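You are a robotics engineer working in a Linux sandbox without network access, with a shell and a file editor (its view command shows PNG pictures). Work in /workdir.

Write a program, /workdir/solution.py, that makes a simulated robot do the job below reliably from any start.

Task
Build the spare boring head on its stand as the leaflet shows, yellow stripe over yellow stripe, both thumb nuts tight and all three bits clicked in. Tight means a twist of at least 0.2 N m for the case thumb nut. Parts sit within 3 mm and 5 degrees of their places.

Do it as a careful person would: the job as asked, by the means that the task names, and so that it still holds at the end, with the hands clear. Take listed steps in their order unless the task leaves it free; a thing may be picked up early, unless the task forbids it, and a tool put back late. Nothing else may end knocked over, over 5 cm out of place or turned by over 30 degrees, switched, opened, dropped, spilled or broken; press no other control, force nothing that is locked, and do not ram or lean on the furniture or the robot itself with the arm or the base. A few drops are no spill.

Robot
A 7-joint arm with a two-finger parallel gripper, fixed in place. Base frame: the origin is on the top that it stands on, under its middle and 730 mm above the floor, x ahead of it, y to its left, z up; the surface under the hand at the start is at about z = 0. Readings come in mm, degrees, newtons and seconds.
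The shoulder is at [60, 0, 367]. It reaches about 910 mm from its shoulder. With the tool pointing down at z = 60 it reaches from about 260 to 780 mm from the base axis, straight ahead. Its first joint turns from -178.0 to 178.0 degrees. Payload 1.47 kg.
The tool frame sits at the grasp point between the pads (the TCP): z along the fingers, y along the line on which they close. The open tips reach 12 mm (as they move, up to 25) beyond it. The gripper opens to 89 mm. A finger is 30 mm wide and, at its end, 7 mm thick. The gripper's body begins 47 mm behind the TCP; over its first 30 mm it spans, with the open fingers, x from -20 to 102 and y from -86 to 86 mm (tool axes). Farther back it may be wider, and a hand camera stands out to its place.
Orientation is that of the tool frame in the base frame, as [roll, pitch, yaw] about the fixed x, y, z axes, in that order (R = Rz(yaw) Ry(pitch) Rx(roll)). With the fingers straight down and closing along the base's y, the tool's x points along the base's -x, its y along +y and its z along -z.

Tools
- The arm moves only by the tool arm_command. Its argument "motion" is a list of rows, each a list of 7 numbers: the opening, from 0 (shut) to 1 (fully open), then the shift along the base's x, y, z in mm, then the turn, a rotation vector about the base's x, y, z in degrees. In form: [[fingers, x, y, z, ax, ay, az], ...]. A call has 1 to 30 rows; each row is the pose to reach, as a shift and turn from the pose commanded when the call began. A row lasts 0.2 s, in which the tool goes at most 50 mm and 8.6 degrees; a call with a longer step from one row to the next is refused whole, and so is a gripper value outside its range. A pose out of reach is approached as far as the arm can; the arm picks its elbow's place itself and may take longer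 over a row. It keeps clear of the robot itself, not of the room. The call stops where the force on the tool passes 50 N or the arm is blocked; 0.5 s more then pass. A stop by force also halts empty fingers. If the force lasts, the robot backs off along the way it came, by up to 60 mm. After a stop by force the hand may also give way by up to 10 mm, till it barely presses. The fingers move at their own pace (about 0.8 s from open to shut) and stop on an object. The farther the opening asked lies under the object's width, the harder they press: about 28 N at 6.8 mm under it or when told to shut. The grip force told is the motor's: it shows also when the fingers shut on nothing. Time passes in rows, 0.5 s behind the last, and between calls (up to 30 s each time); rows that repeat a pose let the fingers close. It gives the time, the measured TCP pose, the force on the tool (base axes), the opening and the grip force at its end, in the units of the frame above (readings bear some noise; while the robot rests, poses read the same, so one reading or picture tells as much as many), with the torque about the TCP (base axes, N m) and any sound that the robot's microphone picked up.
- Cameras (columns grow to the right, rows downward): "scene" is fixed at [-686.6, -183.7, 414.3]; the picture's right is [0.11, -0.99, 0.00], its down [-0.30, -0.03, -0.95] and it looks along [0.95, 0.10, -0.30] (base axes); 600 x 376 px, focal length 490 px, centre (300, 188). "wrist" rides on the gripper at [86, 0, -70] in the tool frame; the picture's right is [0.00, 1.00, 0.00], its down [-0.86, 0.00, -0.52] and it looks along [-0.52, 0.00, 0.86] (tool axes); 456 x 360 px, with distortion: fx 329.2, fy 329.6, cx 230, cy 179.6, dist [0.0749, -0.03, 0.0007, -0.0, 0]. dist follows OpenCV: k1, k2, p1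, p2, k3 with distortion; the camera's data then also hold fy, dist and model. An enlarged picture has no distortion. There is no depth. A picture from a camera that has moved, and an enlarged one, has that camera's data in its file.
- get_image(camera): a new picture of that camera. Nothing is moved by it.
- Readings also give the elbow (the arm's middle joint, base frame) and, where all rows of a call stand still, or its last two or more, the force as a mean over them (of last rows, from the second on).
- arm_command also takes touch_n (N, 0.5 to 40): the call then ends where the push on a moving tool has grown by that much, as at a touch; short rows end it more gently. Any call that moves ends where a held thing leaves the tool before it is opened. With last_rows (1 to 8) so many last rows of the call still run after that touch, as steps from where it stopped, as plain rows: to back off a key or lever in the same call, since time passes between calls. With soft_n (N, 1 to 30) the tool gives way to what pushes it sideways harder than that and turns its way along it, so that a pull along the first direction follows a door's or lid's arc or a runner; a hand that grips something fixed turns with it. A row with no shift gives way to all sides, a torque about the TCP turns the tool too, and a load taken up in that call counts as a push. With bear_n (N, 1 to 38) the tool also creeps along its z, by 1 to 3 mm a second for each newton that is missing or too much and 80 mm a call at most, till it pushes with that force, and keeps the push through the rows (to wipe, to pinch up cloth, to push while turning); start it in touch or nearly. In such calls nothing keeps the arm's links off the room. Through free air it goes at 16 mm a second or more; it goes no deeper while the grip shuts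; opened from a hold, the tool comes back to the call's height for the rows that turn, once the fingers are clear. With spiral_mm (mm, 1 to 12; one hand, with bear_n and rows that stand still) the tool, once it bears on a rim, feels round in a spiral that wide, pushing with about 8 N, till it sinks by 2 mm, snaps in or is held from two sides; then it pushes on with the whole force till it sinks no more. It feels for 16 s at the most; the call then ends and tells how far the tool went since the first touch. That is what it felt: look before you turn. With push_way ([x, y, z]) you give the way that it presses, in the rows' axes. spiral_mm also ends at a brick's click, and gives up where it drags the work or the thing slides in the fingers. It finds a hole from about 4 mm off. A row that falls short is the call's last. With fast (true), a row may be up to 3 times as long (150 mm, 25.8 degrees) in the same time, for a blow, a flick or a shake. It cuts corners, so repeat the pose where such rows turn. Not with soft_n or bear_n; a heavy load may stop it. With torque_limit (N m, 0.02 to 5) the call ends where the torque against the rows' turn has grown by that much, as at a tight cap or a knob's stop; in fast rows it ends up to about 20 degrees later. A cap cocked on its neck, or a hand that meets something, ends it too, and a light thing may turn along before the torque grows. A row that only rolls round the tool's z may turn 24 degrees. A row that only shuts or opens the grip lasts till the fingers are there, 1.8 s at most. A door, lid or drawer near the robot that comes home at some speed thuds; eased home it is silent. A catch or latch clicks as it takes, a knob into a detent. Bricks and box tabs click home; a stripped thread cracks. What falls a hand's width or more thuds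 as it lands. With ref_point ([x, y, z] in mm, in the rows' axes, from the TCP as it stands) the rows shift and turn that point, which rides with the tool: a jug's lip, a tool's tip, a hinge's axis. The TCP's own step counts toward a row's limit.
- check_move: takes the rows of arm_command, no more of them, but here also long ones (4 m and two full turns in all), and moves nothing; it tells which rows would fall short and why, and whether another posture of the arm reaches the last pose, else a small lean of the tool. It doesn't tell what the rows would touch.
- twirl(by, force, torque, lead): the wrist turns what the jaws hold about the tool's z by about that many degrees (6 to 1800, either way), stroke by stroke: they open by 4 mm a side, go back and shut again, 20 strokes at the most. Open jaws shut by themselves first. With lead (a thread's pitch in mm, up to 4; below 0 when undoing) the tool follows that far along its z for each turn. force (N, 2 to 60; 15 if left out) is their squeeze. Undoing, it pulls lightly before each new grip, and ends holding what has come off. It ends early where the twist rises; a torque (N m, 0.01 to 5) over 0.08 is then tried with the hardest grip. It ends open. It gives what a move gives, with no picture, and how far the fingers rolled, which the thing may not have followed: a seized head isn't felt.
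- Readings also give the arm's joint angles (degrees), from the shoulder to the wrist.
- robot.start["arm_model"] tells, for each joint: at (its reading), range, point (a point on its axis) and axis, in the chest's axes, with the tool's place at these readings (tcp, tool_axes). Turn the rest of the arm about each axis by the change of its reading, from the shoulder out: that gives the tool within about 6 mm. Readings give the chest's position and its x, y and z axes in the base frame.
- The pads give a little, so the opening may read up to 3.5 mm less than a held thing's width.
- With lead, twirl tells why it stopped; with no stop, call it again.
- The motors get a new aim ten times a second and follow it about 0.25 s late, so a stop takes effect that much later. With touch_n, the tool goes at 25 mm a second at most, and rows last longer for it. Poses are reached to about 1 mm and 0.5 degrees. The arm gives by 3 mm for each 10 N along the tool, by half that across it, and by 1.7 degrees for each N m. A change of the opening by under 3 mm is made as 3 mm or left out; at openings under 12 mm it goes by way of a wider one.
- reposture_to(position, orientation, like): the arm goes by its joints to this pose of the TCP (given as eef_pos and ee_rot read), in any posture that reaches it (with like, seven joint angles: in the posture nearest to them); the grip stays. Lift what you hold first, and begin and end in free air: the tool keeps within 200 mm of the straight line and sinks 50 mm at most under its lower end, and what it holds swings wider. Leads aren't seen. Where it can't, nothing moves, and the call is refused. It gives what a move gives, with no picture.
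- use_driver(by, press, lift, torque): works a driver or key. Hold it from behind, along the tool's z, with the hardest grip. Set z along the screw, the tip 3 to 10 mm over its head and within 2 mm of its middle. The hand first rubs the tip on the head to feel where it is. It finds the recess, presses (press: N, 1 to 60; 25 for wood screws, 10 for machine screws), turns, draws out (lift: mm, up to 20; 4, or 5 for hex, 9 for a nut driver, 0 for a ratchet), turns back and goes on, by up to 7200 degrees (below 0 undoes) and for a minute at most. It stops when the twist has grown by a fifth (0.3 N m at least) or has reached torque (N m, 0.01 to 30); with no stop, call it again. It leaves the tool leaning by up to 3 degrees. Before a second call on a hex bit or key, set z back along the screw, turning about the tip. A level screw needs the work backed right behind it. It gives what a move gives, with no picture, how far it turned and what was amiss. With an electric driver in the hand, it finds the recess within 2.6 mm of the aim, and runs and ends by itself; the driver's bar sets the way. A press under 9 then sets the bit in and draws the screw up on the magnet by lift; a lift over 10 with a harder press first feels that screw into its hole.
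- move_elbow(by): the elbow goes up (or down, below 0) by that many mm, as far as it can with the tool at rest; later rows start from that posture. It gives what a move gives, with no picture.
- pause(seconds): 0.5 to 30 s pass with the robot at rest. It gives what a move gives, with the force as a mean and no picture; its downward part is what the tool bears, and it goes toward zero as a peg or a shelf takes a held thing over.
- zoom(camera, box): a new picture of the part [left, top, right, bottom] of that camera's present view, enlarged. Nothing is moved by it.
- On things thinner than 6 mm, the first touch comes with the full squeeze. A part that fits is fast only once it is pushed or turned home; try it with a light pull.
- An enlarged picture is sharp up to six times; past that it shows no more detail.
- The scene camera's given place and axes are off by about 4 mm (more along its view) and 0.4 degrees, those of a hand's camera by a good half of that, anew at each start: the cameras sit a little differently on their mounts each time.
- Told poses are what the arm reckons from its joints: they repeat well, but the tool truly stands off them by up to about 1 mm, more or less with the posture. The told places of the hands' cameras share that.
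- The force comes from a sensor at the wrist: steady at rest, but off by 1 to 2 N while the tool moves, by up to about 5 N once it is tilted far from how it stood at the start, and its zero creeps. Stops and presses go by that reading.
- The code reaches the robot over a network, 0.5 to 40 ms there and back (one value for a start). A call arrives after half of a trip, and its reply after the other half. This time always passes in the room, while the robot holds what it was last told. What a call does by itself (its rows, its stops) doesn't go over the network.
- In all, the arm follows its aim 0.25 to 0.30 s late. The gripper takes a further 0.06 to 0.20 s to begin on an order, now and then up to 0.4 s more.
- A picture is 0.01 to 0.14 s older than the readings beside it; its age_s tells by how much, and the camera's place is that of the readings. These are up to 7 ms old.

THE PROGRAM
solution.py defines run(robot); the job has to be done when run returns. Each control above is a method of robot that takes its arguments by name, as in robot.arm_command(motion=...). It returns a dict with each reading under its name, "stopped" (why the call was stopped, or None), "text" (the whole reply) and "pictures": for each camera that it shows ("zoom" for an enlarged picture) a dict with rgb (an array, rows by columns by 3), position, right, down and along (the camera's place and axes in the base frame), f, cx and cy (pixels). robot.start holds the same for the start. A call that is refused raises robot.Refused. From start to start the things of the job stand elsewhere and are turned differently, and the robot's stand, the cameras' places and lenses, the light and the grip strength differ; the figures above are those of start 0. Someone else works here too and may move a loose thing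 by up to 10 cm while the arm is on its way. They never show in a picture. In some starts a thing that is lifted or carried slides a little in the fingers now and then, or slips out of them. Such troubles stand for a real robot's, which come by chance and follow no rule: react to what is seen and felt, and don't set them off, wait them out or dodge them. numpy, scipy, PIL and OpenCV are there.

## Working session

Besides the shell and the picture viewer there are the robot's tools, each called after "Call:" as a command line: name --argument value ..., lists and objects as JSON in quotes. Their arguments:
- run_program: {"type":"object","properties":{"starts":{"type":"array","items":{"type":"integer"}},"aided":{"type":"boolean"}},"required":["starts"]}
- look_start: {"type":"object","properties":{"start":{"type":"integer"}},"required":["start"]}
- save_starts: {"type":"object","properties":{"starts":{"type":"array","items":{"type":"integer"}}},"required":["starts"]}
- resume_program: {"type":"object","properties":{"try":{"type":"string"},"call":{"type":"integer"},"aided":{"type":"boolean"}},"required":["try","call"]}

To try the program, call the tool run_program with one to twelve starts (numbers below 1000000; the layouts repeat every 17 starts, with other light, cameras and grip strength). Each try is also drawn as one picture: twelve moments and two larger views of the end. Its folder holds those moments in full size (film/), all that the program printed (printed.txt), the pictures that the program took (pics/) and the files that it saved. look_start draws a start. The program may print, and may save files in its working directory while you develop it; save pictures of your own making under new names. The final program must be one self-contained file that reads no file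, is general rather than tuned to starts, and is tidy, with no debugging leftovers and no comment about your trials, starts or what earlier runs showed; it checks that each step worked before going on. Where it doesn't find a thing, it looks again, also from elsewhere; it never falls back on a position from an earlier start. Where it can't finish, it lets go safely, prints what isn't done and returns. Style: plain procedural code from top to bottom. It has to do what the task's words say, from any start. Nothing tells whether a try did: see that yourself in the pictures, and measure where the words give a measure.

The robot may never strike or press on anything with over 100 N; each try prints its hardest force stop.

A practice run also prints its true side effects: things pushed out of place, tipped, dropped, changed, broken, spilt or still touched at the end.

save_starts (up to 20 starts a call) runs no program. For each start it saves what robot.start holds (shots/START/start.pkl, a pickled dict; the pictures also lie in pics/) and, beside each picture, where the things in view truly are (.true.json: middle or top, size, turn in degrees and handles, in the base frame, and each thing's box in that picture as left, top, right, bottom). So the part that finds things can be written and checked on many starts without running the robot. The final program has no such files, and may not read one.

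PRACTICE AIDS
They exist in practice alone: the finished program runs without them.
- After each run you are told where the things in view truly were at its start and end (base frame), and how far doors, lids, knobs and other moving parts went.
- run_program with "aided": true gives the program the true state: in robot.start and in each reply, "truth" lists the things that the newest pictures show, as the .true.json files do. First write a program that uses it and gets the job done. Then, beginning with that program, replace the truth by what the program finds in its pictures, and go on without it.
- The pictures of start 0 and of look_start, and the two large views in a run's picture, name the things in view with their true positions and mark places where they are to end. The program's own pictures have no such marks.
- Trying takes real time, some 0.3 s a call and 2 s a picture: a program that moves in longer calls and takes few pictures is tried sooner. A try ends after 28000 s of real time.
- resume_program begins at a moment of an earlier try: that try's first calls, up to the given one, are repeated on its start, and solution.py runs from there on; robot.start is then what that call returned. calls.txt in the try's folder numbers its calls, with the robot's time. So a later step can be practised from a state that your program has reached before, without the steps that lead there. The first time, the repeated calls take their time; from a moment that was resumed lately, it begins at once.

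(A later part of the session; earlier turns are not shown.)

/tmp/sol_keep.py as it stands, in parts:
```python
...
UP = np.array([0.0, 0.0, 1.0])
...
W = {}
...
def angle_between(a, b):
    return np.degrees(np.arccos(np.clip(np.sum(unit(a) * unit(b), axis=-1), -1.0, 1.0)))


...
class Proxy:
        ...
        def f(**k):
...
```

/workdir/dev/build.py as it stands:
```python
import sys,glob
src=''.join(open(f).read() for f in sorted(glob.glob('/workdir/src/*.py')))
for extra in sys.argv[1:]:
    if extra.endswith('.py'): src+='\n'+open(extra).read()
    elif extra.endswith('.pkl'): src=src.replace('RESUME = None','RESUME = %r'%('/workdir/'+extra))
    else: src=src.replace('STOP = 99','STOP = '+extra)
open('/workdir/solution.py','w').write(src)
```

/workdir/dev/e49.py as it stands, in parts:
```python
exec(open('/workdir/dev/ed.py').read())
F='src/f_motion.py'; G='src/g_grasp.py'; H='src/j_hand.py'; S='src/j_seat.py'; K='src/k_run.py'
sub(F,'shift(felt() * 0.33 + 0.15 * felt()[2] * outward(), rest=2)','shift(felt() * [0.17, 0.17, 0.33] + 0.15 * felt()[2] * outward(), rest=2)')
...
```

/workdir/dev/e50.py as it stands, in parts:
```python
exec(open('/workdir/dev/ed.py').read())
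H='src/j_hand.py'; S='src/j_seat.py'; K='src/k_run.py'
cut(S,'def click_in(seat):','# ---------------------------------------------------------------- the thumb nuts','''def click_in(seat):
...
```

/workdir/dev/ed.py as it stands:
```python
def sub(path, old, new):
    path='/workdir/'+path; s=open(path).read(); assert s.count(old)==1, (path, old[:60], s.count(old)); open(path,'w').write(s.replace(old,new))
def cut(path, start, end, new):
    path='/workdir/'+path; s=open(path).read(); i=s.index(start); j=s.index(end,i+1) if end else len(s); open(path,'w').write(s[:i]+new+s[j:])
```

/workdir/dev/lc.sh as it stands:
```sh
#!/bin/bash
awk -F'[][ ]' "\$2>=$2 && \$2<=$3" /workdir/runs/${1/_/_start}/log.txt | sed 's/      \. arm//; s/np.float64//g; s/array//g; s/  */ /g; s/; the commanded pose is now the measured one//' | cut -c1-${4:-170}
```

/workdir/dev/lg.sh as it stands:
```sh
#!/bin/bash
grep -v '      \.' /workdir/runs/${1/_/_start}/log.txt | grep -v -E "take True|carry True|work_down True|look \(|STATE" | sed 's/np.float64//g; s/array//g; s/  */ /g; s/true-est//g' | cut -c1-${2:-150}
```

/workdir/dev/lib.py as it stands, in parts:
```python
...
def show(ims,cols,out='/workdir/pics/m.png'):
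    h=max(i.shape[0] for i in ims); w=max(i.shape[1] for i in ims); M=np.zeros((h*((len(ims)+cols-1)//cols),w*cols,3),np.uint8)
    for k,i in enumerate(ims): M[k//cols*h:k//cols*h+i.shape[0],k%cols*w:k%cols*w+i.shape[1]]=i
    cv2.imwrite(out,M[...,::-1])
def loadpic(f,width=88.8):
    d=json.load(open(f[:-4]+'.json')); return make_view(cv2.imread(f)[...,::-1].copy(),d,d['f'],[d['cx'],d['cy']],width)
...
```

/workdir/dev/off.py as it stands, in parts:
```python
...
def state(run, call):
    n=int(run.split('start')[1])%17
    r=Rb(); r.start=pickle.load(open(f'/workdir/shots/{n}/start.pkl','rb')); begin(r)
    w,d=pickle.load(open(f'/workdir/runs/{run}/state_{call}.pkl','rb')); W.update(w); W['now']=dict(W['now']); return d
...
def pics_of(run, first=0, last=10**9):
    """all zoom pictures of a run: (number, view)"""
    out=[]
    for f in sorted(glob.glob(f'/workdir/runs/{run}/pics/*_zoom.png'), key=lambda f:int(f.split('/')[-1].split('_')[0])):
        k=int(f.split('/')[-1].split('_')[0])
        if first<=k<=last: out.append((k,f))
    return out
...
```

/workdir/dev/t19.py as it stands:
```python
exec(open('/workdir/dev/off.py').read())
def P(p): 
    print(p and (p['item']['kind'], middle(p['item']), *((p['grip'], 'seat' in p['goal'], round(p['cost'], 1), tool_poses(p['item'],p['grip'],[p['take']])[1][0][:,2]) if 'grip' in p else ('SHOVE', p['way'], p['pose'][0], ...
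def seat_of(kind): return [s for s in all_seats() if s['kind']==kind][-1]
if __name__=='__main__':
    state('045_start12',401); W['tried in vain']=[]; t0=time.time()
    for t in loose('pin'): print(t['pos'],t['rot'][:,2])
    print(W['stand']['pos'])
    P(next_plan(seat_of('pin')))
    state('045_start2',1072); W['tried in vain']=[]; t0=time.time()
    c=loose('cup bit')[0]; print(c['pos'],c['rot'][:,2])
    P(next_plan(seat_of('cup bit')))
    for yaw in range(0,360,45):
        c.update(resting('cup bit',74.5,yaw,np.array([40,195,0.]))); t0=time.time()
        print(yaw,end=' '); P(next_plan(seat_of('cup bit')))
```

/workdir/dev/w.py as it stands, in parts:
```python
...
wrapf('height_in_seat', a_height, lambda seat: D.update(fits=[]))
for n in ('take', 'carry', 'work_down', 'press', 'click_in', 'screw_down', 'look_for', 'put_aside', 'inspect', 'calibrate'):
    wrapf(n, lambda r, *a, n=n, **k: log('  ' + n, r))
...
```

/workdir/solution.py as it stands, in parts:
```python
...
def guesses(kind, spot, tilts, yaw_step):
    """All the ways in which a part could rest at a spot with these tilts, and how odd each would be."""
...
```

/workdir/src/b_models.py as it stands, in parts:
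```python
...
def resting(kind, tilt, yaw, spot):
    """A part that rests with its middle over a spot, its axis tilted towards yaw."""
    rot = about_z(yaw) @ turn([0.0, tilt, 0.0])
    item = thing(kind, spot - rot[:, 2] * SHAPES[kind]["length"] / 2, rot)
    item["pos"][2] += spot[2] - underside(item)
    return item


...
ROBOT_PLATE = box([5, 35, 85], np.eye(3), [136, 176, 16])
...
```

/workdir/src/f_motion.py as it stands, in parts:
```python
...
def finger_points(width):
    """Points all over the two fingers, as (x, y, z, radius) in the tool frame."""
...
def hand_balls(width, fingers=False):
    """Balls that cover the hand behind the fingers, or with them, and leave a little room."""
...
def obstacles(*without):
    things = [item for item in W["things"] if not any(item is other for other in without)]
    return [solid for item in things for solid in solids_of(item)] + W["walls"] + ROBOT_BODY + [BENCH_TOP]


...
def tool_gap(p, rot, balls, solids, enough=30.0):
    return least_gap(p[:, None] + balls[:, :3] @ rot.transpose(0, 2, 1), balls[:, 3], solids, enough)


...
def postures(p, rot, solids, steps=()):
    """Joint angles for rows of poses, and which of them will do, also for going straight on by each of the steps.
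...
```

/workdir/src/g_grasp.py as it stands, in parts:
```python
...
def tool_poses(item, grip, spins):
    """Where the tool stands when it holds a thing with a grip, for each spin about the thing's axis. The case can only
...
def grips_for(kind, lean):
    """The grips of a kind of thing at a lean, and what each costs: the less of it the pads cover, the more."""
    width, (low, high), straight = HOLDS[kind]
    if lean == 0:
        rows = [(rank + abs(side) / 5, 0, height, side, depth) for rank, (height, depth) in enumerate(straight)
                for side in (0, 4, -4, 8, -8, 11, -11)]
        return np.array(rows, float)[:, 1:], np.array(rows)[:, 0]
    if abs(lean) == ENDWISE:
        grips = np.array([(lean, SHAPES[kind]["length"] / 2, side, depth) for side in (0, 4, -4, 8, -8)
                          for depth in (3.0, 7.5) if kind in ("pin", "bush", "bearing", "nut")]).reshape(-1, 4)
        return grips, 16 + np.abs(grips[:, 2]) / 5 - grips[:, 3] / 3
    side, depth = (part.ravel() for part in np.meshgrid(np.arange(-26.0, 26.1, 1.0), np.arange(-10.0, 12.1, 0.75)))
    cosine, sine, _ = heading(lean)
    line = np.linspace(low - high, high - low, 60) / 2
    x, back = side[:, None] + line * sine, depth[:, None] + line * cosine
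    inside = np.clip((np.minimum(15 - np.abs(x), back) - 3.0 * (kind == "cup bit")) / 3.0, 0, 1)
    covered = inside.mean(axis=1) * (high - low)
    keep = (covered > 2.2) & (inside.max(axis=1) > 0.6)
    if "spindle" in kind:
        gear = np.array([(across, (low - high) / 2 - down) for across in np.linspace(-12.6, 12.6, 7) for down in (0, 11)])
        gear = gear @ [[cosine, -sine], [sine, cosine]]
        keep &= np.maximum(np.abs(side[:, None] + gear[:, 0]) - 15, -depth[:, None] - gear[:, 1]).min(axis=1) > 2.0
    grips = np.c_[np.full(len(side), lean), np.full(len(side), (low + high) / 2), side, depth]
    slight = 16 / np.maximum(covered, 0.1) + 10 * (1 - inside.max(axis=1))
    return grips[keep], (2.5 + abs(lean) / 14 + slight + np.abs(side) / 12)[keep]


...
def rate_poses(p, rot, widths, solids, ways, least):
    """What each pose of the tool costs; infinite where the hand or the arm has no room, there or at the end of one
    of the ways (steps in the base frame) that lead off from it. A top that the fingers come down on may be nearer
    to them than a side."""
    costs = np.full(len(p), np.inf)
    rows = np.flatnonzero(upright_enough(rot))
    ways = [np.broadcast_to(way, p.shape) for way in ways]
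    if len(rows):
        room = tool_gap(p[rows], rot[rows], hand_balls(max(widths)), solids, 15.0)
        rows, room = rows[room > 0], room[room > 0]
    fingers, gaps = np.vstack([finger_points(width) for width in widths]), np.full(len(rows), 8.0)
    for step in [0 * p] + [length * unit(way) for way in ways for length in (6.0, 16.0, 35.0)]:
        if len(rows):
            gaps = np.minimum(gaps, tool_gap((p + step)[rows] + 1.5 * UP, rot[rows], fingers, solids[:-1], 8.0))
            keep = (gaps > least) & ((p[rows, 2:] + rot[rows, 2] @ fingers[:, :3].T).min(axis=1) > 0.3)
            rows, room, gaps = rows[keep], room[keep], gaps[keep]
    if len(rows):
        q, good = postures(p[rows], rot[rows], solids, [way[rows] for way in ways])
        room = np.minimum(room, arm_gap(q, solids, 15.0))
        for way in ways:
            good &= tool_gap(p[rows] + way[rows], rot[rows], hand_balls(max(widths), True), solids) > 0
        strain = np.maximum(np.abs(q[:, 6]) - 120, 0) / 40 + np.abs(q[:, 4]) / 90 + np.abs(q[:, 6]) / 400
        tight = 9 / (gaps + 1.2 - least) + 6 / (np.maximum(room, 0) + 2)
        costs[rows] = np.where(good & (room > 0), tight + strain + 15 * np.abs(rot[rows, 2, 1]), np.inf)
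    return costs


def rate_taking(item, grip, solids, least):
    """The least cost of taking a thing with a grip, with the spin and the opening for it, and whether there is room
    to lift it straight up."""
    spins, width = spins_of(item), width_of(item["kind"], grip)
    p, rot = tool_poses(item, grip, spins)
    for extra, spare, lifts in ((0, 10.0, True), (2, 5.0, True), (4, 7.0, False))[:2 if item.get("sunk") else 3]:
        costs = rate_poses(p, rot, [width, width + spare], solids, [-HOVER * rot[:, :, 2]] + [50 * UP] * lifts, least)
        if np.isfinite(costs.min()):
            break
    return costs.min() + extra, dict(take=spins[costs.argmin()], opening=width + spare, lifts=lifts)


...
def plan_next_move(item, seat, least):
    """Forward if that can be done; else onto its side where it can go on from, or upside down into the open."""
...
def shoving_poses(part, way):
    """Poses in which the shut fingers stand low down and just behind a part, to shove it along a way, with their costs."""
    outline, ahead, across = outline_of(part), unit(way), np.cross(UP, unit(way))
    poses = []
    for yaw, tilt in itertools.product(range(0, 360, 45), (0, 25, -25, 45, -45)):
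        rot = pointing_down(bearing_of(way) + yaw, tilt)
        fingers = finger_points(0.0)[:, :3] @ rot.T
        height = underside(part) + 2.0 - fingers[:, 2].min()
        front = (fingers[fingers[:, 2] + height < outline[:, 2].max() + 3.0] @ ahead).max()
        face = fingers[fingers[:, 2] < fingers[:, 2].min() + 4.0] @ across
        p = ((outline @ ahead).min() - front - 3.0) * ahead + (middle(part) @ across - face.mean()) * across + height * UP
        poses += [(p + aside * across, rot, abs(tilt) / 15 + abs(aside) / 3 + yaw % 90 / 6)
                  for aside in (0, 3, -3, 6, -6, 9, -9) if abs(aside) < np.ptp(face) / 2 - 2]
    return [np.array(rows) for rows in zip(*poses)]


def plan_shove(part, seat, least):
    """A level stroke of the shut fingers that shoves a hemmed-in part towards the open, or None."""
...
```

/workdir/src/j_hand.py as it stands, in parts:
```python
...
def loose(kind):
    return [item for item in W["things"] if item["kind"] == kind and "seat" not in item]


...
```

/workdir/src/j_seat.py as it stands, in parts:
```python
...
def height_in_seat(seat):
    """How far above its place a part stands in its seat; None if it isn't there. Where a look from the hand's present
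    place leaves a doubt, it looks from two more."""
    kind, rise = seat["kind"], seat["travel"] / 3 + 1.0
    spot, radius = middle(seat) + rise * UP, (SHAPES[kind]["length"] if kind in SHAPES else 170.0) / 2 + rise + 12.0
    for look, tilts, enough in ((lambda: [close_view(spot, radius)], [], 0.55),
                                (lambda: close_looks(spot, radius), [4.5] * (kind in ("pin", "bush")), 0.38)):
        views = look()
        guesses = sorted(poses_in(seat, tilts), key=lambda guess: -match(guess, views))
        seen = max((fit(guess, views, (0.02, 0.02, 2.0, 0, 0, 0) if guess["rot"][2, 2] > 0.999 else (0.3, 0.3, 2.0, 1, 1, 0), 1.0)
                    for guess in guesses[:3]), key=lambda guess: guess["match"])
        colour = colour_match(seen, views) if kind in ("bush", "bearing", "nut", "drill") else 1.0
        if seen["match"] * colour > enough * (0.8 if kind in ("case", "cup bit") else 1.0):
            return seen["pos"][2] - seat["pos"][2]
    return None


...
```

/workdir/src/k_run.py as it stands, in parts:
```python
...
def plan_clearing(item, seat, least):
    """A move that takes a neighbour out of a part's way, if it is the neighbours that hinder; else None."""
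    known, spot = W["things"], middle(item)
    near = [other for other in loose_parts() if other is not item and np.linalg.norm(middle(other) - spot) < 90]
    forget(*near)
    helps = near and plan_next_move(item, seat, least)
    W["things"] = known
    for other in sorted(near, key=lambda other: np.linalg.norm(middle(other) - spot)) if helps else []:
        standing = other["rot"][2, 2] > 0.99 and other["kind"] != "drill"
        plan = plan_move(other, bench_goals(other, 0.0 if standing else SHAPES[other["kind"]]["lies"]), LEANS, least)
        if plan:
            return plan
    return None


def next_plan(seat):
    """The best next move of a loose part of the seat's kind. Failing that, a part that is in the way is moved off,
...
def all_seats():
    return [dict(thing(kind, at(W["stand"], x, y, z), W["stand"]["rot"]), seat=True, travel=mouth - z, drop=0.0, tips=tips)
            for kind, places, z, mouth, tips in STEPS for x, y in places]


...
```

```bash
cd /workdir; cat > dev/e51.py <<'EOF'
exec(open('/workdir/dev/ed.py').read())
G='src/g_grasp.py'; K='src/k_run.py'
sub(G,'for side in (0, 4, -4, 8, -8)\n','for side in (0, 4, -4, 8, -8, 11, -11)\n')
sub(G,'for aside in (0, 3, -3, 6, -6, 9, -9) if','for aside in range(-12, 13, 3) if')
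sub(G,'''        if np.isfinite(costs.min()):
            return dict(item=part''','''        for share in np.linspace(0.3, 1.0, 8):
            rows = np.flatnonzero(np.isfinite(costs))
            costs[rows[tool_gap(p[rows] + share * way + 1.5 * UP, rot[rows], finger_points(0.0), solids[:-1]) < least]] = np.inf
        if np.isfinite(costs.min()):
            return dict(item=part''')
sub(K,'helps = near and plan_next_move(item, seat, least)','helps = near and (plan_next_move(item, seat, least) or plan_shove(item, seat, least))')
sub(G,'''        tight = 9 / (gaps + 1.2 - least) + 6 / (np.maximum(room, 0) + 2)
''','''        tight = 9 / (gaps + 1.2 - least) + 6 / (np.maximum(room, 0) + 2)
        tight += 2 * (8.0 - tool_gap(p[rows], rot[rows], hand_balls(max(widths)), [ROBOT_PLATE], 8.0))
''')
EOF
python3 dev/e51.py;  cat > dev/t20.py <<'EOF'
exec(open('/workdir/dev/t19.py').read().split("if __name__")[0])
state('047_start216', 183); t0=time.time()
P(next_plan(seat_of('pin')))
state('047_start216', 262); t0=time.time()
pin=loose('pin')[0]; S=W['stand']
P(next_plan(seat_of('pin')))
for x,y,yaw in ((300,504,180),(260,503.6,180),(230,503.6,0),(260,506,170)):
    pin.update(resting('pin',90,yaw,np.array([x,y,0.]))); t0=time.time()
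    P(next_plan(seat_of('pin')))
state('047_start206', 1319); t0=time.time()
for k in range(4):
    W['balked']=W['balked'] if k else []
    p=next_plan(seat_of('cup bit')); P(p)
    if not p or 'grip' not in p: break
    a,r=tool_poses(p['item'],p['grip'],[p['take']]); print(a,p['opening'],tool_gap(a,r,hand_balls(p['opening']),[ROBOT_PLATE]))
    W['balked'].append(postures(a,r,obstacles())[0][0])
EOF
python3 dev/t20.py
```

```text
('nut', array([210.15, 539.73,   8.82]), array([ 0., 12.,  0.,  6.]), False, np.float64(3.0), array([ 0., -0., -1.])) 52.0
('pin', array([229.84, 510.36,   3.79]), array([270.,  14., -11.,   3.]), False, np.float64(24.0), array([-0.  , -0.01, -1.  ])) 13.4
('bush', array([280.91, 534.29,   8.81]), array([ 0. , 15.5,  0. ,  4.5]), False, np.float64(2.8), array([ 0., -0., -1.])) 57.0
('bush', array([280.91, 534.29,   8.81]), array([ 0. , 15.5,  0. ,  4.5]), False, np.float64(2.8), array([ 0., -0., -1.])) 54.9
('pin', array([230. , 503.6,   4. ]), array([-270.,   14.,  -11.,    3.]), False, np.float64(25.7), array([ 0., -0., -1.])) 41.0
None 85.3
('cup bit', array([ 26.85, 237.74,  12.09]), array([-10.  ,  49.5 ,  -9.  ,   7.25]), True, np.float64(22.0), array([-0.84, -0.35, -0.42])) 2.9
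[[ 56.51 248.55  32.64]] 42.0 [6.74]
('cup bit', array([ 26.85, 237.74,  12.09]), array([-10.  ,  49.5 ,  -5.  ,   5.75]), True, np.float64(30.4), array([-0.81, -0.41, -0.43])) 5.8
[[ 57.43 253.55  29.99]] 42.0 [2.]
('cup bit', array([ 26.85, 237.74,  12.09]), array([-35. ,  49.5,  -9. ,   5. ]), True, np.float64(41.4), array([-0.49, -0.48, -0.73])) 8.6
[[ 46.8  255.13  36.84]] 40.0 [0.34]
('cup bit', array([ 26.85, 237.74,  12.09]), array([35. , 49.5,  9. ,  5. ]), True, np.float64(42.3), array([-0.49, -0.48, -0.73])) 11.4
[[ 46.8  255.13  36.84]] 40.0 [0.34]
```

```bash
cd /workdir; sed -i "s/'inspect', 'calibrate'):/'inspect', 'calibrate', 'askew_in'):/" dev/w.py; grep -n "height" runs/047_start220/log.txt | cut -c1-120 | head; ls runs/047_start220/pics | wc -l; grep -c zoom runs/047_start220/calls.txt; awk '$1<=254 && /zoom/' runs/047_start220/calls.txt | wc -l;  awk '$1<=782 && /zoom/' runs/047_start220/calls.txt | wc -l; ls runs/047_start220/pics | head -5
```

```text
125:[254 281s]   height None 0.33 SEAT true-est [-0.4  1.3  4. ] tilt 5 vs 0.0
281:[408 504s]   height None 0.41 SEAT true-est [-1.4  0.3  4. ] tilt 5 vs 0.0
646:[782 1207s]   height -1.1 0.47 SEAT true-est [0.6 1.3 3. ] tilt 6 vs 0.0
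1002:[1129 1715s]   height 8.5 0.95 SEAT true-est [-0.   0.2  8. ] tilt 0 vs 0.0
1024:[1152 1742s]   height -0.6 0.77 SEAT true-est [-0.   0.2 -0. ] tilt 2 vs 0.0
1055:[1177 1775s]   height -0.0 0.74 SEAT true-est [-0.2  0.2 -0. ] tilt 0 vs 0.0
1112:[1225 1849s]   height -0.5 0.83 SEAT true-est [-0.3  0.2 -0. ] tilt 0 vs 0.0
1154:[1260 1908s]   height 2.4 0.89 SEAT true-est [-0.1  0.2  3. ] tilt 2 vs 0.0
1173:[1278 1932s]   height -0.3 0.93 SEAT true-est [-0.1  0.2 -0. ] tilt 0 vs 0.0
1198:[1297 1959s]   height -1.4 0.82 SEAT true-est [-0.2  0.2 -1. ] tilt 0 vs 0.0
1472
734
147
200
000_scene.json
000_scene.png
000_wrist.json
000_wrist.png
002_zoom.json
```

```bash
cd /workdir; cat > dev/t20.py <<'EOF'
exec(open('/workdir/dev/t19.py').read().split("if __name__")[0])
state('047_start220', 199)
seats=all_seats()
def test(run,calls,seat,w=88.8):
    global close_view, close_looks
    V=[loadpic(f'/workdir/runs/{run}/pics/{c:03d}_zoom.png',w if i else 14) for i,c in enumerate(calls)]
    close_view=lambda *a:V[0]; close_looks=lambda *a:V[1:]
    F=[]; f0=globals()['fit']
    def g(*a,**k): r=f0(*a,**k); F.append(r); return r
    globals()['fit']=g; t0=time.time(); h=height_in_seat(seat); globals()['fit']=f0
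    print(calls,h,[(round(f['match'],2),round(f['pos'][2]-seat['pos'][2],1),round(angle_between(f['rot'][:,2],UP),1)) for f in F],round(time.time()-t0,1))
Z=[int(l.split()[0]) for l in open('runs/047_start220/calls.txt') if 'zoom' in l]
print([z for z in Z if 240<z<260 or 395<z<410 or 770<z<785])
print([k for k,f in pics_of('047_start220')][140:150])
EOF
python3 dev/t20.py; grep -c REFUSED runs/047_start220/log.txt
```

```text
[249, 252, 254, 257, 259, 403, 406, 408, 776, 779, 781, 784]
[218, 220, 223, 233, 275, 278, 280, 284, 286, 289]
1
```

```bash
cd /workdir; python3 - <<'EOF'
s=open('dev/t20.py').read()
s=s.replace("loadpic(f'/workdir/runs/{run}/pics/{c:03d}_zoom.png'","loadpic(PZ[c]")
s=s[:s.index('print([z for z')]+'''PZ=dict(zip(Z,[f for k,f in pics_of('047_start220')]))
test('047_start220',[249,252,254],seats[0])
test('047_start220',[403,406,408],seats[0])
test('047_start220',[776,779,781],seats[0])
test('047_start220',[249,252,254],seats[1])
test('047_start220',[249,252,254],dict(seats[0],pos=seats[0]['pos']+[0,-22,0]))
test('047_start220',[249,252,254],dict(seats[0],pos=seats[0]['pos']+[-18,0,0]))
'''
open('dev/t20.py','w').write(s)
EOF
python3 dev/t20.py
```

```text
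[249, 252, 254] 3.9565864078059434 [(0.23, np.float64(14.5), np.float64(0.0)), (0.2, np.float64(13.8), np.float64(0.0)), (0.19, np.float64(13.0), np.float64(0.0)), (0.93, np.float64(4.2), np.float64(4.8)), (0.93, np.float64(4.2), np.float64(4.8)), (0.94, np.float64(4.0), np.float64(5.0))] 0.6
[403, 406, 408] 3.6027110979726586 [(0.4, np.float64(3.4), np.float64(0.0)), (0.36, np.float64(4.8), np.float64(0.0)), (0.41, np.float64(3.2), np.float64(0.0)), (0.56, np.float64(5.4), np.float64(3.6)), (0.88, np.float64(3.6), np.float64(5.3)), (0.88, np.float64(3.6), np.float64(5.3))] 0.6
[776, 779, 781] 2.9875880032257527 [(0.26, np.float64(2.4), np.float64(0.0)), (0.26, np.float64(2.4), np.float64(0.0)), (0.21, np.float64(1.2), np.float64(0.0)), (0.47, np.float64(-1.1), np.float64(0.0)), (0.46, np.float64(-1.1), np.float64(0.0)), (0.78, np.float64(3.0), np.float64(5.3))] 0.6
[249, 252, 254] None [(0.0, np.float64(-1.0), np.float64(0.0)), (0.0, np.float64(-0.3), np.float64(0.0)), (0.0, np.float64(0.4), np.float64(0.0)), (0.0, np.float64(-1.0), np.float64(0.0)), (0.0, np.float64(-0.3), np.float64(0.0)), (0.0, np.float64(0.4), np.float64(0.0))] 0.3
[249, 252, 254] None [(0.14, np.float64(6.8), np.float64(0.0)), (0.12, np.float64(5.7), np.float64(0.0)), (0.13, np.float64(7.4), np.float64(0.0)), (0.17, np.float64(1.1), np.float64(0.0)), (0.16, np.float64(2.3), np.float64(4.5)), (0.16, np.float64(2.2), np.float64(4.6))] 0.5
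[249, 252, 254] None [(0.08, np.float64(11.1), np.float64(0.0)), (0.08, np.float64(12.4), np.float64(0.0)), (0.08, np.float64(14.7), np.float64(0.0)), (0.13, np.float64(2.9), np.float64(4.5)), (0.13, np.float64(14.5), np.float64(4.4)), (0.13, np.float64(2.5), np.float64(4.5))] 0.5
```

```bash
cd /workdir; python3 - <<'EOF'
exec(open('/workdir/dev/ed.py').read())
sub('src/j_seat.py','for guess in guesses[:3]), key','for guess in guesses[:8 if tilts else 3]), key')
EOF
python3 dev/build.py dev/w.py; python3 -m pyflakes solution.py 2>/dev/null | head
```

```text
(no output)
```

Call:
run_program --starts '[220,206]' --aided true

```text
start 220: the program ran to its end; ended at 1491 s after 1131 calls; force stops 0; side effects: none; picture: runs/049_start220/film.png
truly, at the start (base frame, mm): bronze bush middle [146.0, 553.0, 9.0], turned 151.0 degrees; side spindle middle [370.0, 410.0, 30.0], turned -97.0 degrees; needle bearing middle [368.0, 329.0, 6.0], turned 114.0 degrees; bronze bush middle [348.0, 609.0, 9.0], turned -16.0 degrees; drive spindle middle [311.0, 473.0, 34.0], turned 30.0 degrees; needle bearing middle [363.0, 56.0, 6.0], turned 43.0 degrees; bronze bush middle [224.0, 718.0, 9.0], turned 130.0 degrees; side spindle middle [90.0, 583.0, 30.0], turned -20.0 degrees; needle bearing middle [369.0, 169.0, 6.0], turned 87.0 degrees; dowel pin middle [327.0, 356.0, 14.0], turned -23.0 degrees; gear case middle [194.0, -59.0, 20.0], turned 99.0 degrees; case thumb nut middle [316.0, 714.0, 9.0], turned -71.0 degrees; case thumb nut middle [303.0, 619.0, 9.0], turned -63.0 degrees; dowel drill middle [300.0, 145.0, 34.0], turned 178.0 degrees; hinge cup bit middle [290.0, -47.0, 12.0], turned 47.0 degrees; dowel drill middle [298.0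, 91.0, 34.0], turned 178.0 degrees
truly, at the end (base frame, mm): drive spindle middle [261.0, 300.0, 75.0], turned 28.0 degrees; side spindle middle [255.0, 324.0, 80.0], turned -5.0 degrees; gear case middle [258.0, 300.0, 76.0], turned -90.0 degrees; case thumb nut middle [258.0, 232.0, 105.0], turned 18.0 degrees; case thumb nut middle [258.0, 368.0, 105.0], turned 40.0 degrees; dowel drill middle [255.0, 276.0, 120.0], turned 155.0 degrees; hinge cup bit middle [261.0, 300.0, 120.0], turned 93.0 degrees; dowel drill middle [255.0, 324.0, 120.0], turned 156.0 degrees; leaflet middle [523.0, 239.0, 133.0], turned -83.0 degrees; spindle holder middle [213.0, 555.0, 14.0], turned -90.0 degrees; bit holder middle [298.0, 91.0, 11.0], turned -92.0 degrees
The boring head is built.

start 206: the program ran to its end; ended at 1357 s after 973 calls; force stops 0; side effects: none; picture: runs/049_start206/film.png
truly, at the start (base frame, mm): bronze bush middle [837.0, 181.0, 9.0], turned 68.0 degrees; side spindle middle [471.0, 75.0, 30.0], turned -169.0 degrees; needle bearing middle [365.0, 46.0, 6.0], turned -42.0 degrees; bronze bush middle [602.0, 285.0, 9.0], turned 49.0 degrees; drive spindle middle [685.0, 72.0, 34.0], turned -57.0 degrees; needle bearing middle [200.0, 54.0, 6.0], turned -40.0 degrees; bronze bush middle [512.0, 128.0, 9.0], turned 84.0 degrees; side spindle middle [612.0, 323.0, 30.0], turned 179.0 degrees; needle bearing middle [263.0, 28.0, 6.0], turned 100.0 degrees; gear case middle [190.0, 306.0, 20.0], turned 150.0 degrees; case thumb nut middle [745.0, 303.0, 9.0], turned -126.0 degrees; case thumb nut middle [832.0, 224.0, 9.0], turned -84.0 degrees; hinge cup bit middle [27.0, 237.0, 12.0], turned -160.0 degrees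; bit holder middle [171.0, 125.0, 11.0], turned 178.0 degrees
truly, at the end (base frame, mm): side spindle middle [376.0, 145.0, 80.0], turned 132.0 degrees; drive spindle middle [400.0, 139.0, 75.0], turned -42.0 degrees; side spindle middle [424.0, 145.0, 80.0], turned 163.0 degrees; gear case middle [400.0, 142.0, 76.0], turned -180.0 degrees; case thumb nut middle [468.0, 142.0, 105.0], turned -56.0 degrees; case thumb nut middle [332.0, 142.0, 105.0], turned -27.0 degrees; dowel drill middle [224.0, 123.0, 34.0], turned 88.0 degrees; hinge cup bit middle [27.0, 237.0, 12.0], turned -160.0 degrees; dowel drill middle [171.0, 125.0, 34.0], turned 88.0 degrees; bit holder middle [171.0, 125.0, 11.0], turned 178.0 degrees; spindle holder middle [655.0, 187.0, 14.0], turned -180.0 degrees; leaflet middle [403.0, -156.0, 133.0], turned -173.0 degrees
Not done: nut, drill, drill, cup bit
```

```bash
cd /workdir; dev/lg.sh 049_206 | tail -32; grep -n "STATE 13" runs/049_start206/log.txt
```

```text
[603 787s] wobbled to 97.2
[610 794s] height 21.9 0.93 SEAT  [-0.4 -0.1 22. ] tilt 0 vs 0.0
[636 827s] press None
[637 827s] height -0.8 0.84 SEAT  [-0.4 -0.1 -1. ] tilt 0 vs 0.0
[637 827s] FILLED bearing
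[637 827s] plan ('case', ([191. , 306.3, 40. ]), 0, ([ 0., 32., 0., 12.]), True, (3.2))
[653 848s] hold True 0.82 5 fit-nom [-0.2 0.1 -3.1] 0.0 NOM  [-0.5 -0.3 -2.3] tilt 0 vs 0.0 yaw -0.10 NOW  [-0.2 -0.3 0.8] tilt 0 vs 0.0 yaw -0.10
[660 861s] height -0.3 0.69 SEAT  [-0.4 -0.1 0. ] tilt 0 vs 0.0 yaw 0.02
[660 861s] FILLED case
[660 861s] plan ('nut', ([831.8, 223.7, 8.8]), 0, ([35. , 11.5, -5. , 5.8]), False, (9.9))
[673 894s] hold True 0.85 1 fit-nom [-0.1 -0.2 0.3] 0.1 NOM  [-0.5 -0.4 -0.2] tilt 0 vs 0.1 NOW  [-0.5 -0.4 -0.2] tilt 0 vs 0.1
[679 902s] plan ('nut', ([745.4, 302.7, 9. ]), 0, ([10. , 11.5, 0. , 8. ]), False, (7.4))
[692 925s] hold True 0.73 1 fit-nom [-0. -0.1 0.8] 0.1 NOM  [-0.5 -1. -0.1] tilt 0 vs 0.0 NOW  [-0.5 -1. -0.1] tilt 0 vs 0.0
[698 933s] plan ('nut', ([312.4, 360.4, 9. ]), 0, ([ 0., 12., 0., 6.]), True, (3.2))
[708 949s] travel FAILED [468.4 142.1 171.6]
[708 949s] carry False
[708 949s] put_aside [425.6 250.8 12. ]
[713 954s] inspect True
[713 954s] look_for True
[713 954s] plan ('nut', ([130.3, 398.8, 9. ]), 0, ([ 0., 12., 0., 6.]), True, (3.2))
[725 979s] hold True 0.75 1 fit-nom [ 0.1 0. -0.1] 0.3 NOM  [-0.1 0.3 0.1] tilt 0 vs 0.1 NOW  [-0.1 0.3 0.1] tilt 0 vs 0.1
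[805 1106s] screw_down True
[806 1106s] height 0.0 0.81 SEAT  [-0.4 -0.1 0. ] tilt 0 vs 0.0
[806 1106s] FILLED nut
[806 1106s] plan ('nut', ([391.6, 218.1, 8.9]), 0, ([ 0. , 15. , 0. , 4.5]), True, (7.5))
[810 1110s] take False
[810 1110s] plan ('nut', ([383.4, 220.1, 8.8]), 0, ([ 0., 12., 0., 6.]), True, (5.3))
[822 1126s] hold True 0.58 5 fit-nom [ 0.3 -0.6 -1.3] 3.9 NOM  [ 1.6 -2.6 0.1] tilt 180 vs 0.2 NOW  [ 1.6 -2.6 1.4] tilt 180 vs 0.4
[966 1350s] screw_down False
[972 1356s] height 0.5 0.48 SEAT  [-0.4 -0.1 0. ] tilt 180 vs 0.0
[972 1356s] FAILED nut
[973 1357s] END
776:[806 1106s] STATE 13 nut real 866
```

```bash
cd /workdir; dev/lg.sh 049_220 130 | grep -v "hold True 0.[6-9]" | head -90
```

```text
[85 41s] calibrate True
[176 135s] inspect True
[181 147s] inspect True
[186 162s] inspect True
[191 168s] inspect True
[191 168s] BENCH [-1. -0.1 3.7 -0.1 0.1 0. ] stand [258.2 299.8 0. ] 89.88 0.8 None 16 [('cup', (0.59))]
[191 168s] plan ('pin', ([327.7, 355.6, 14. ]), 0, ([ 0., 23., 4., 6.]), True, (4.6))
[264 266s] height 7.8 0.7 SEAT  [-0.3 0.3 7. ] tilt 1 vs 0.0
[284 292s] press None
[290 298s] height 4.4 0.9 SEAT  [-0.3 0.3 4. ] tilt 3 vs 0.0
[313 328s] press None
[319 334s] height 2.1 0.82 SEAT  [0.7 0.3 3. ] tilt 4 vs 0.0
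[344 367s] press None
[350 373s] height 1.2 0.86 SEAT  [-0.3 0.3 0. ] tilt 3 vs 0.0
[350 373s] FILLED pin
[350 373s] plan ('pin', ([297. , 331.2, 24.1]), 0, ([-15. , 14. , -10. , -6.2]), True, (16.6))
[368 404s] height 0.7 0.81 SEAT  [-0.1 0.2 0. ] tilt 0 vs 0.0
[368 404s] FILLED pin
[368 404s] plan ('bush', ([146.1, 552.8, 8.8]), 0, ([ 0. , 15.5, 4. , 4.5]), True, (5.8))
[387 433s] height 0.2 0.72 SEAT  [-0.2 0.2 0. ] tilt 0 vs 0.0
[387 433s] FILLED bush
[387 433s] plan ('bush', ([224.5, 717.2, 8.7]), 0, ([10. , 13.3, 0. , 7.2]), False, (8.3))
[408 468s] plan ('bush', ([348.3, 608.2, 8.9]), 0, ([ 0. , 15.5, -4. , 4.5]), True, (5.7))
[430 506s] wobbled to 47.0
[437 513s] height 1.2 0.72 SEAT  [-0.2 0.2 2. ] tilt 1 vs 0.0
[453 534s] press None
[454 534s] height -0.3 0.87 SEAT  [-0.2 0.2 0. ] tilt 0 vs 0.0
[454 534s] FILLED bush
[454 534s] plan ('bush', ([ 485. , -113.9, 9. ]), 0, ([ 0. , 15.5, 11. , 4.5]), True, (8.0))
[475 572s] wobbled to 47.7
[481 578s] height 3.1 0.9 SEAT  [-0.1 0.2 3. ] tilt 2 vs 0.0
[498 602s] press None
[499 602s] height 0.7 0.83 SEAT  [-0.1 0.2 0. ] tilt 0 vs 0.0
[499 602s] FILLED bush
[499 602s] plan ('drive spindle', ([311.9, 473. , 33.8]), 0, ([ 0., 57., 0., 10.]), True, (3.0))
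[519 630s] height -1.6 0.85 SEAT  [-0.2 0.2 -1. ] tilt 0 vs 0.0
[519 630s] FILLED drive spindle
[519 630s] plan ('side spindle', ([ 90.1, 582.9, 29.4]), 0, ([ 0., 48., 0., 10.]), True, (3.9))
[537 657s] height -0.6 0.62 SEAT  [-0.2 0.2 -0.5] tilt 0 vs 0.0
[537 657s] FILLED side spindle
[537 657s] plan ('side spindle', ([370.6, 409.5, 29.2]), 0, ([ 0., 48., 0., 10.]), True, (3.9))
[559 685s] height -1.0 0.85 SEAT  [-0.1 0.2 -0.5] tilt 0 vs 0.0
[559 685s] FILLED side spindle
[559 685s] plan ('bearing', ([363.6, 56.3, 5.9]), 0, ([0. , 8. , 0. , 4.5]), True, (5.5))
[588 728s] wobbled to 97.6
[594 734s] height 22.2 0.69 SEAT  [ 0.8 0.2 23. ] tilt 1 vs 0.0
[621 766s] press None
[622 766s] height -1.4 0.77 SEAT  [-0.2 0.2 -1. ] tilt 0 vs 0.0
[622 766s] FILLED bearing
[622 766s] plan ('bearing', ([369.8, 169.1, 5.9]), 0, ([0. , 8. , 0. , 4.5]), True, (5.1))
[649 808s] wobbled to 95.2
[654 813s] height 19.4 0.9 SEAT  [-0.2 0.2 20. ] tilt 1 vs 0.0
[680 845s] press None
[681 845s] height -0.9 0.81 SEAT  [-0.2 0.2 -1. ] tilt 0 vs 0.0
[681 845s] FILLED bearing
[681 845s] plan ('bearing', ([368.3, 328.7, 6. ]), 0, ([0. , 8. , 0. , 4.5]), True, (5.0))
[785 965s] height 0.9 0.79 SEAT  [-0.1 0.2 0. ] tilt 1 vs 0.0
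[785 965s] FILLED bearing
[785 965s] plan ('case', ([194.7, -59.2, 40. ]), 0, ([-20. , 31. , 0. , 1.2]), True, (25.4))
[798 985s] carry False
[805 1002s] put_aside [-17.2 435.7 12. ]
[822 1014s] look_for True
[822 1014s] plan ('case', ([-14.4, 433.3, 40. ]), 0, ([-10. , 31. , 0. , 11.8]), True, (7.8))
[849 1052s] height 0.1 0.51 SEAT  [-0.2 0.2 0. ] tilt 0 vs 0.0 yaw 0.12
[849 1052s] FILLED case
[849 1052s] plan ('nut', ([303.2, 618.3, 8.8]), 0, ([ 0., 12., 0., 6.]), True, (3.5))
[940 1192s] screw_down True
[941 1192s] height 0.3 0.79 SEAT  [-0.3 0.2 0. ] tilt 0 vs 0.0
[941 1192s] FILLED nut
[941 1192s] plan ('nut', ([315.9, 713.4, 8.9]), 0, ([15. , 11.5, 0. , 6.5]), False, (8.2))
[959 1223s] plan ('nut', ([ 15.6, 508.1, 9. ]), 0, ([ 0., 12., 0., 6.]), True, (3.2))
[1048 1357s] screw_down True
[1049 1357s] height 0.5 0.7 SEAT  [-0. 0.2 0. ] tilt 0 vs 0.0
[1049 1357s] FILLED nut
[1049 1357s] plan ('drill', ([298.3, 91. , 34. ]), 0, ([ 0., 30., 0., 5.]), True, (4.3))
[1070 1390s] click_in 0.0
[1070 1390s] FILLED drill
[1070 1390s] plan ('drill', ([300.1, 144.8, 34. ]), 0, ([ 0., 30., 0., 5.]), True, (4.3))
[1094 1424s] click_in 0.0
[1094 1424s] FILLED drill
[1094 1424s] plan ('cup bit', ([288.9, -47.6, 12.4]), 75, ([-50. , 49.5, 0. , 9.5]), True, (12.4))
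[1108 1451s] hold True 0.53 5 fit-nom [-0. -6.1 0.6] 7.6 NOM  [ 0.1 -7.4 -1.9] tilt 3 vs 0.1 NOW  [ 0.1 -5.1 -2.3] tilt 3 vs 7.6
[1116 1468s] wobbled to 103.1
[1123 1481s] wobbled to 89.9
[1130 1489s] click_in 0.0
[1130 1489s] FILLED cup bit
[1131 1491s] END
```

```bash
cd /workdir; dev/lc.sh 049_206 698 713 150; dev/lc.sh 049_206 806 835 150; dev/lc.sh 049_206 955 973 150;  cat > dev/t20.py <<'EOF'
exec(open('/workdir/dev/t19.py').read().split("if __name__")[0])
run='049_start206'
Z=[int(l.split()[0]) for l in open(f'runs/{run}/calls.txt') if 'zoom' in l]; PZ=dict(zip(Z,[f for k,f in pics_of(run)]))
c=[z for z in Z if 706<z<716 or 805<z<826 or z>960]; print(c)
show([cv2.imread(PZ[z])[...,::-1] for z in c],4)
EOF
python3 dev/t20.py
```

```text
[698 932s] [128.5, 387.5, 73.1] F [0.1 0. 0.5] Mz 0.0 w 33.8
[698 933s] plan ('nut', ([312.4, 360.4, 9. ]), 0, ([ 0., 12., 0., 6.]), True, (3.2))
[699 933s] [128.5, 387.5, 72.9] F [ 0.1 -0.1 0.5] Mz 0.01 w 36.7
[700 934s] . rep [311.8, 360.5, 100.9] F [ 0. -0.3 0.9] Mz 0.0 w 36.7 q [ 54 20 1 135 -1 25 3] dq 1
[701 936s] look (0.81, ([ 0.1, -0.8, -0. ]), 'true-est [-0.5 0.4 0. ] tilt 0 vs 0.0')
[702 936s] {'touch_n': 8.0} [312.5, 359.1, 101.0] F [-0.1 -0.4 1. ] Mz -0.01 w 36.7
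[703 938s] {'touch_n': 6.0} [312.4, 359.4, 34.0] F [0.2 0.1 0.1] Mz 0.0 w 36.7
[704 941s] {'touch_n': 3.0} [312.6, 359.5, 30.6] F [ 0.1 0.2 -0.1] Mz 0.0 w 36.7
[705 943s] [312.6, 359.5, 30.6] F [0.2 0.2 0.1] Mz 0.0 w 25.6
[706 944s] {'touch_n': 22.0} [312.7, 359.6, 52.8] F [ 0.1 -0.2 -0.8] Mz 0.0 w 25.6
[707 946s] [312.3, 359.9, 80.5] F [ 0. 0.2 -0.6] Mz -0.01 w 25.6
[707 947s] take True
[708 947s] . rep [425.5, 250.6, 158.2] F [ 0.9 -1.1 -0.2] Mz -0.04 w 0.0 q [ 30 11 4 135 -1 34 -45] dq 39 heard: thud stopped: the held thing left the
[708 949s] travel FAILED [468.4 142.1 171.6]
[708 949s] carry False
[708 949s] put_aside [425.6 250.8 12. ]
[709 949s] [421.3, 253.8, 155.9] F [ 0. 0.1 -0.1] Mz 0.0 w 88.9
[710 951s] . rep [434.7, 283.1, 138.2] F [0.3 0. 0.1] Mz 0.0 w 88.9 q [ 36 18 1 128 -1 34 -37] dq 1
[712 952s] . rep [490.2, 250.2, 125.9] F [-0.1 0.4 0. ] Mz -0.01 w 88.9 q [ 27 31 0 108 8 55 22] dq 0
[713 954s] inspect True
[713 954s] look_for True
[713 954s] plan ('nut', ([130.3, 398.8, 9. ]), 0, ([ 0., 12., 0., 6.]), True, (3.2))
[806 1106s] height 0.0 0.81 SEAT true-est [-0.4 -0.1 0. ] tilt 0 vs 0.0
[806 1106s] FILLED nut
[806 1106s] STATE 13 nut real 866
[806 1106s] plan ('nut', ([391.6, 218.1, 8.9]), 0, ([ 0. , 15. , 0. , 4.5]), True, (7.5))
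[807 1106s] [467.6, 142.0, 172.1] F [ 0.1 -0.4 -0.2] Mz -0.01 w 34.9
[808 1108s] . rep [467.4, 142.5, 216.5] F [-0.1 -0.4 -0.1] Mz -0.01 w 34.9 q [ 16 2 4 134 0 44 -56] dq 0
[809 1109s] . rep [391.4, 218.1, 105.7] F [-0.3 -0.1 0.1] Mz -0.01 w 34.9 q [ 32 13 2 144 -1 22 -56] dq 2
[810 1110s] look (0.56, ([-8.2, 2. , -0. ]), 'true-est [-0.4 -4.1 0.2] tilt 180 vs 0.0')
[810 1110s] take False
[810 1110s] plan ('nut', ([383.4, 220.1, 8.8]), 0, ([ 0., 12., 0., 6.]), True, (5.3))
[811 1110s] [391.6, 217.8, 105.7] F [ 0. -0.2 0.1] Mz 0.0 w 34.9
[812 1111s] . rep [383.9, 220.1, 100.8] F [ 0. -0.2 0.1] Mz -0.01 w 34.9 q [ 32 14 2 145 -1 21 -55] dq 2
[813 1112s] look (0.64, ([-0.3, -1.3, -0.1]), 'true-est [-0.1 -2.8 0.2] tilt 180 vs 0.0')
[814 1112s] {'touch_n': 8.0} [383.4, 218.7, 101.5] F [ 0. -0. 0.] Mz -0.01 w 34.9
[815 1113s] {'touch_n': 6.0} [383.0, 218.5, 33.8] F [-0.1 -0.1 0.1] Mz 0.0 w 34.9
[816 1117s] {'touch_n': 3.0} [383.4, 218.7, 31.5] F [ 0.1 -0.4 0.3] Mz 0.0 w 34.9
[817 1118s] [383.3, 218.7, 31.5] F [ 0.1 -0.4 0.5] Mz 0.0 w 25.9
[818 1120s] {'touch_n': 22.0} [383.0, 218.5, 53.3] F [ 0. -0.2 -0.3] Mz 0.0 w 25.9
[819 1122s] [383.2, 218.6, 80.9] F [ 0.1 -0.1 -0.5] Mz -0.01 w 25.9
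[819 1123s] take True
[820 1123s] . rep [383.0, 218.1, 180.1] F [-0.1 -0.2 -0.5] Mz 0.0 w 25.9 q [ 30 0 4 145 0 36 -56] dq 0
[821 1124s] . rep [332.4, 141.4, 172.6] F [ 0.1 -0.1 -0.5] Mz -0.01 w 25.9 q [ 28 -14 -1 161 0 33 -84] dq 1
[822 1126s] hold True 0.58 5 fit-nom [ 0.3 -0.6 -1.3] 3.9 NOM true-est [ 1.6 -2.6 0.1] tilt 180 vs 0.2 NOW true-est [ 1.6 -2.6 1.4] tilt 180 vs 0.4
[823 1126s] [332.1, 141.4, 166.7] F [ 0. -0.1 -0.3] Mz -0.01 w 25.9
[824 1127s] {'touch_n': 5.0} [332.8, 141.8, 147.7] F [ 0. -0.1 0. ] Mz 0.0 w 25.9
[824 1129s] carry True
[825 1129s] {'touch_n': 2.5} [332.6, 141.7, 142.3] F [0. 0. 0.4] Mz -0.01 w 25.9 touch
[826 1131s] {'bear_n': 4.0} [332.7, 140.5, 129.9] F [ 2.1 -3.8 1.6] Mz 0.0 w 25.9
[827 1134s] [332.7, 140.5, 129.8] F [ 1. -2.4 1.3] Mz 0.0 w 25.9
[828 1135s] [333.1, 140.7, 130.0] F [-1. -2.5 -0.6] Mz 0.0 w 25.9
[829 1136s] [333.2, 140.6, 130.0] F [-0.2 -0.8 0.3] Mz 0.0 w 25.9
[830 1138s] [333.2, 140.6, 130.0] F [ 0. -0.1 0.5] Mz 0.0 w 33.8
[831 1139s] [333.1, 140.5, 130.1] F [-0.2 -0.2 0.6] Mz 0.0 w 33.8
[832 1141s] [332.6, 141.8, 126.7] F [ 0.1 -0.1 0.4] Mz 0.0 w 33.8
[833 1142s] [332.6, 141.8, 126.8] F [-0.3 -0.1 0.2] Mz -0.01 w 25.2
[834 1143s] {'torque_limit': 0.15} [332.2, 142.0, 126.8] F [-0.4 0. 0.1] Mz -0.01 w 25.2
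[835 1145s] [332.2, 142.0, 126.7] F [-0.1 -0.3 0. ] Mz 0.0 w 34.6
[955 1332s] [332.0, 142.1, 126.2] F [ 0. -0.2 0. ] Mz 0.01 w 34.6
[956 1333s] [331.6, 142.0, 125.8] F [ 0. -0.1 0. ] Mz 0.01 w 34.6
[957 1336s] [332.8, 141.7, 126.8] F [ 0. -0.1 0.1] Mz 0.01 w 34.6
[958 1336s] [332.6, 141.7, 126.6] F [-0.9 -0.2 0.1] Mz 0.01 w 25.6
[959 1338s] {'torque_limit': 0.15} [332.3, 141.9, 126.6] F [-0.3 0.5 -0.1] Mz 0.0 w 25.6
[960 1340s] [332.3, 141.9, 126.6] F [-0.1 0.3 -0.2] Mz 0.0 w 33.5
[961 1341s] [332.6, 141.8, 126.2] F [-0.1 0. -0.1] Mz 0.0 w 33.5
[962 1343s] [331.5, 141.8, 127.3] F [0.1 0.2 0.1] Mz 0.0 w 33.5
[963 1344s] [331.4, 141.8, 127.2] F [ 0. -0.2 0. ] Mz 0.01 w 25.9
[964 1345s] {'torque_limit': 0.15} [332.5, 142.2, 127.1] F [-0.3 0. 2.7] Mz 0.01 w 25.9
[965 1348s] [331.2, 141.6, 126.1] F [-0.2 -0.2 -0.4] Mz 0.0 w 33.8
[966 1349s] [331.8, 141.8, 171.6] F [ 0.1 -0.2 -0.3] Mz 0.0 w 33.8
[966 1350s] screw_down False
[968 1350s] [331.7, 141.8, 171.3] F [-0.1 -0.2 -0.3] Mz 0.0 w 88.9
[969 1352s] . rep [356.1, 118.2, 237.4] F [-0.1 -0.3 -0.2] Mz 0.0 w 88.9 q [ 21 -22 1 155 1 48 66] dq 1
[971 1353s] . rep [389.2, 175.3, 224.4] F [-0.1 -0.3 0.1] Mz -0.03 w 88.9 q [ 29 1 -1 132 -1 62 -1] dq 1
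[972 1356s] height 0.5 0.48 SEAT true-est [-0.4 -0.1 0. ] tilt 180 vs 0.0
[972 1356s] FAILED nut
[973 1356s] . rep [389.0, 175.3, 280.6] F [-0.3 -0.3 -0.2] Mz 0.0 w 88.9 q [ 29 -15 -1 141 0 54 -2] dq 1
[973 1357s] END
[711, 713, 806, 810, 813, 822, 967, 970, 972]
```

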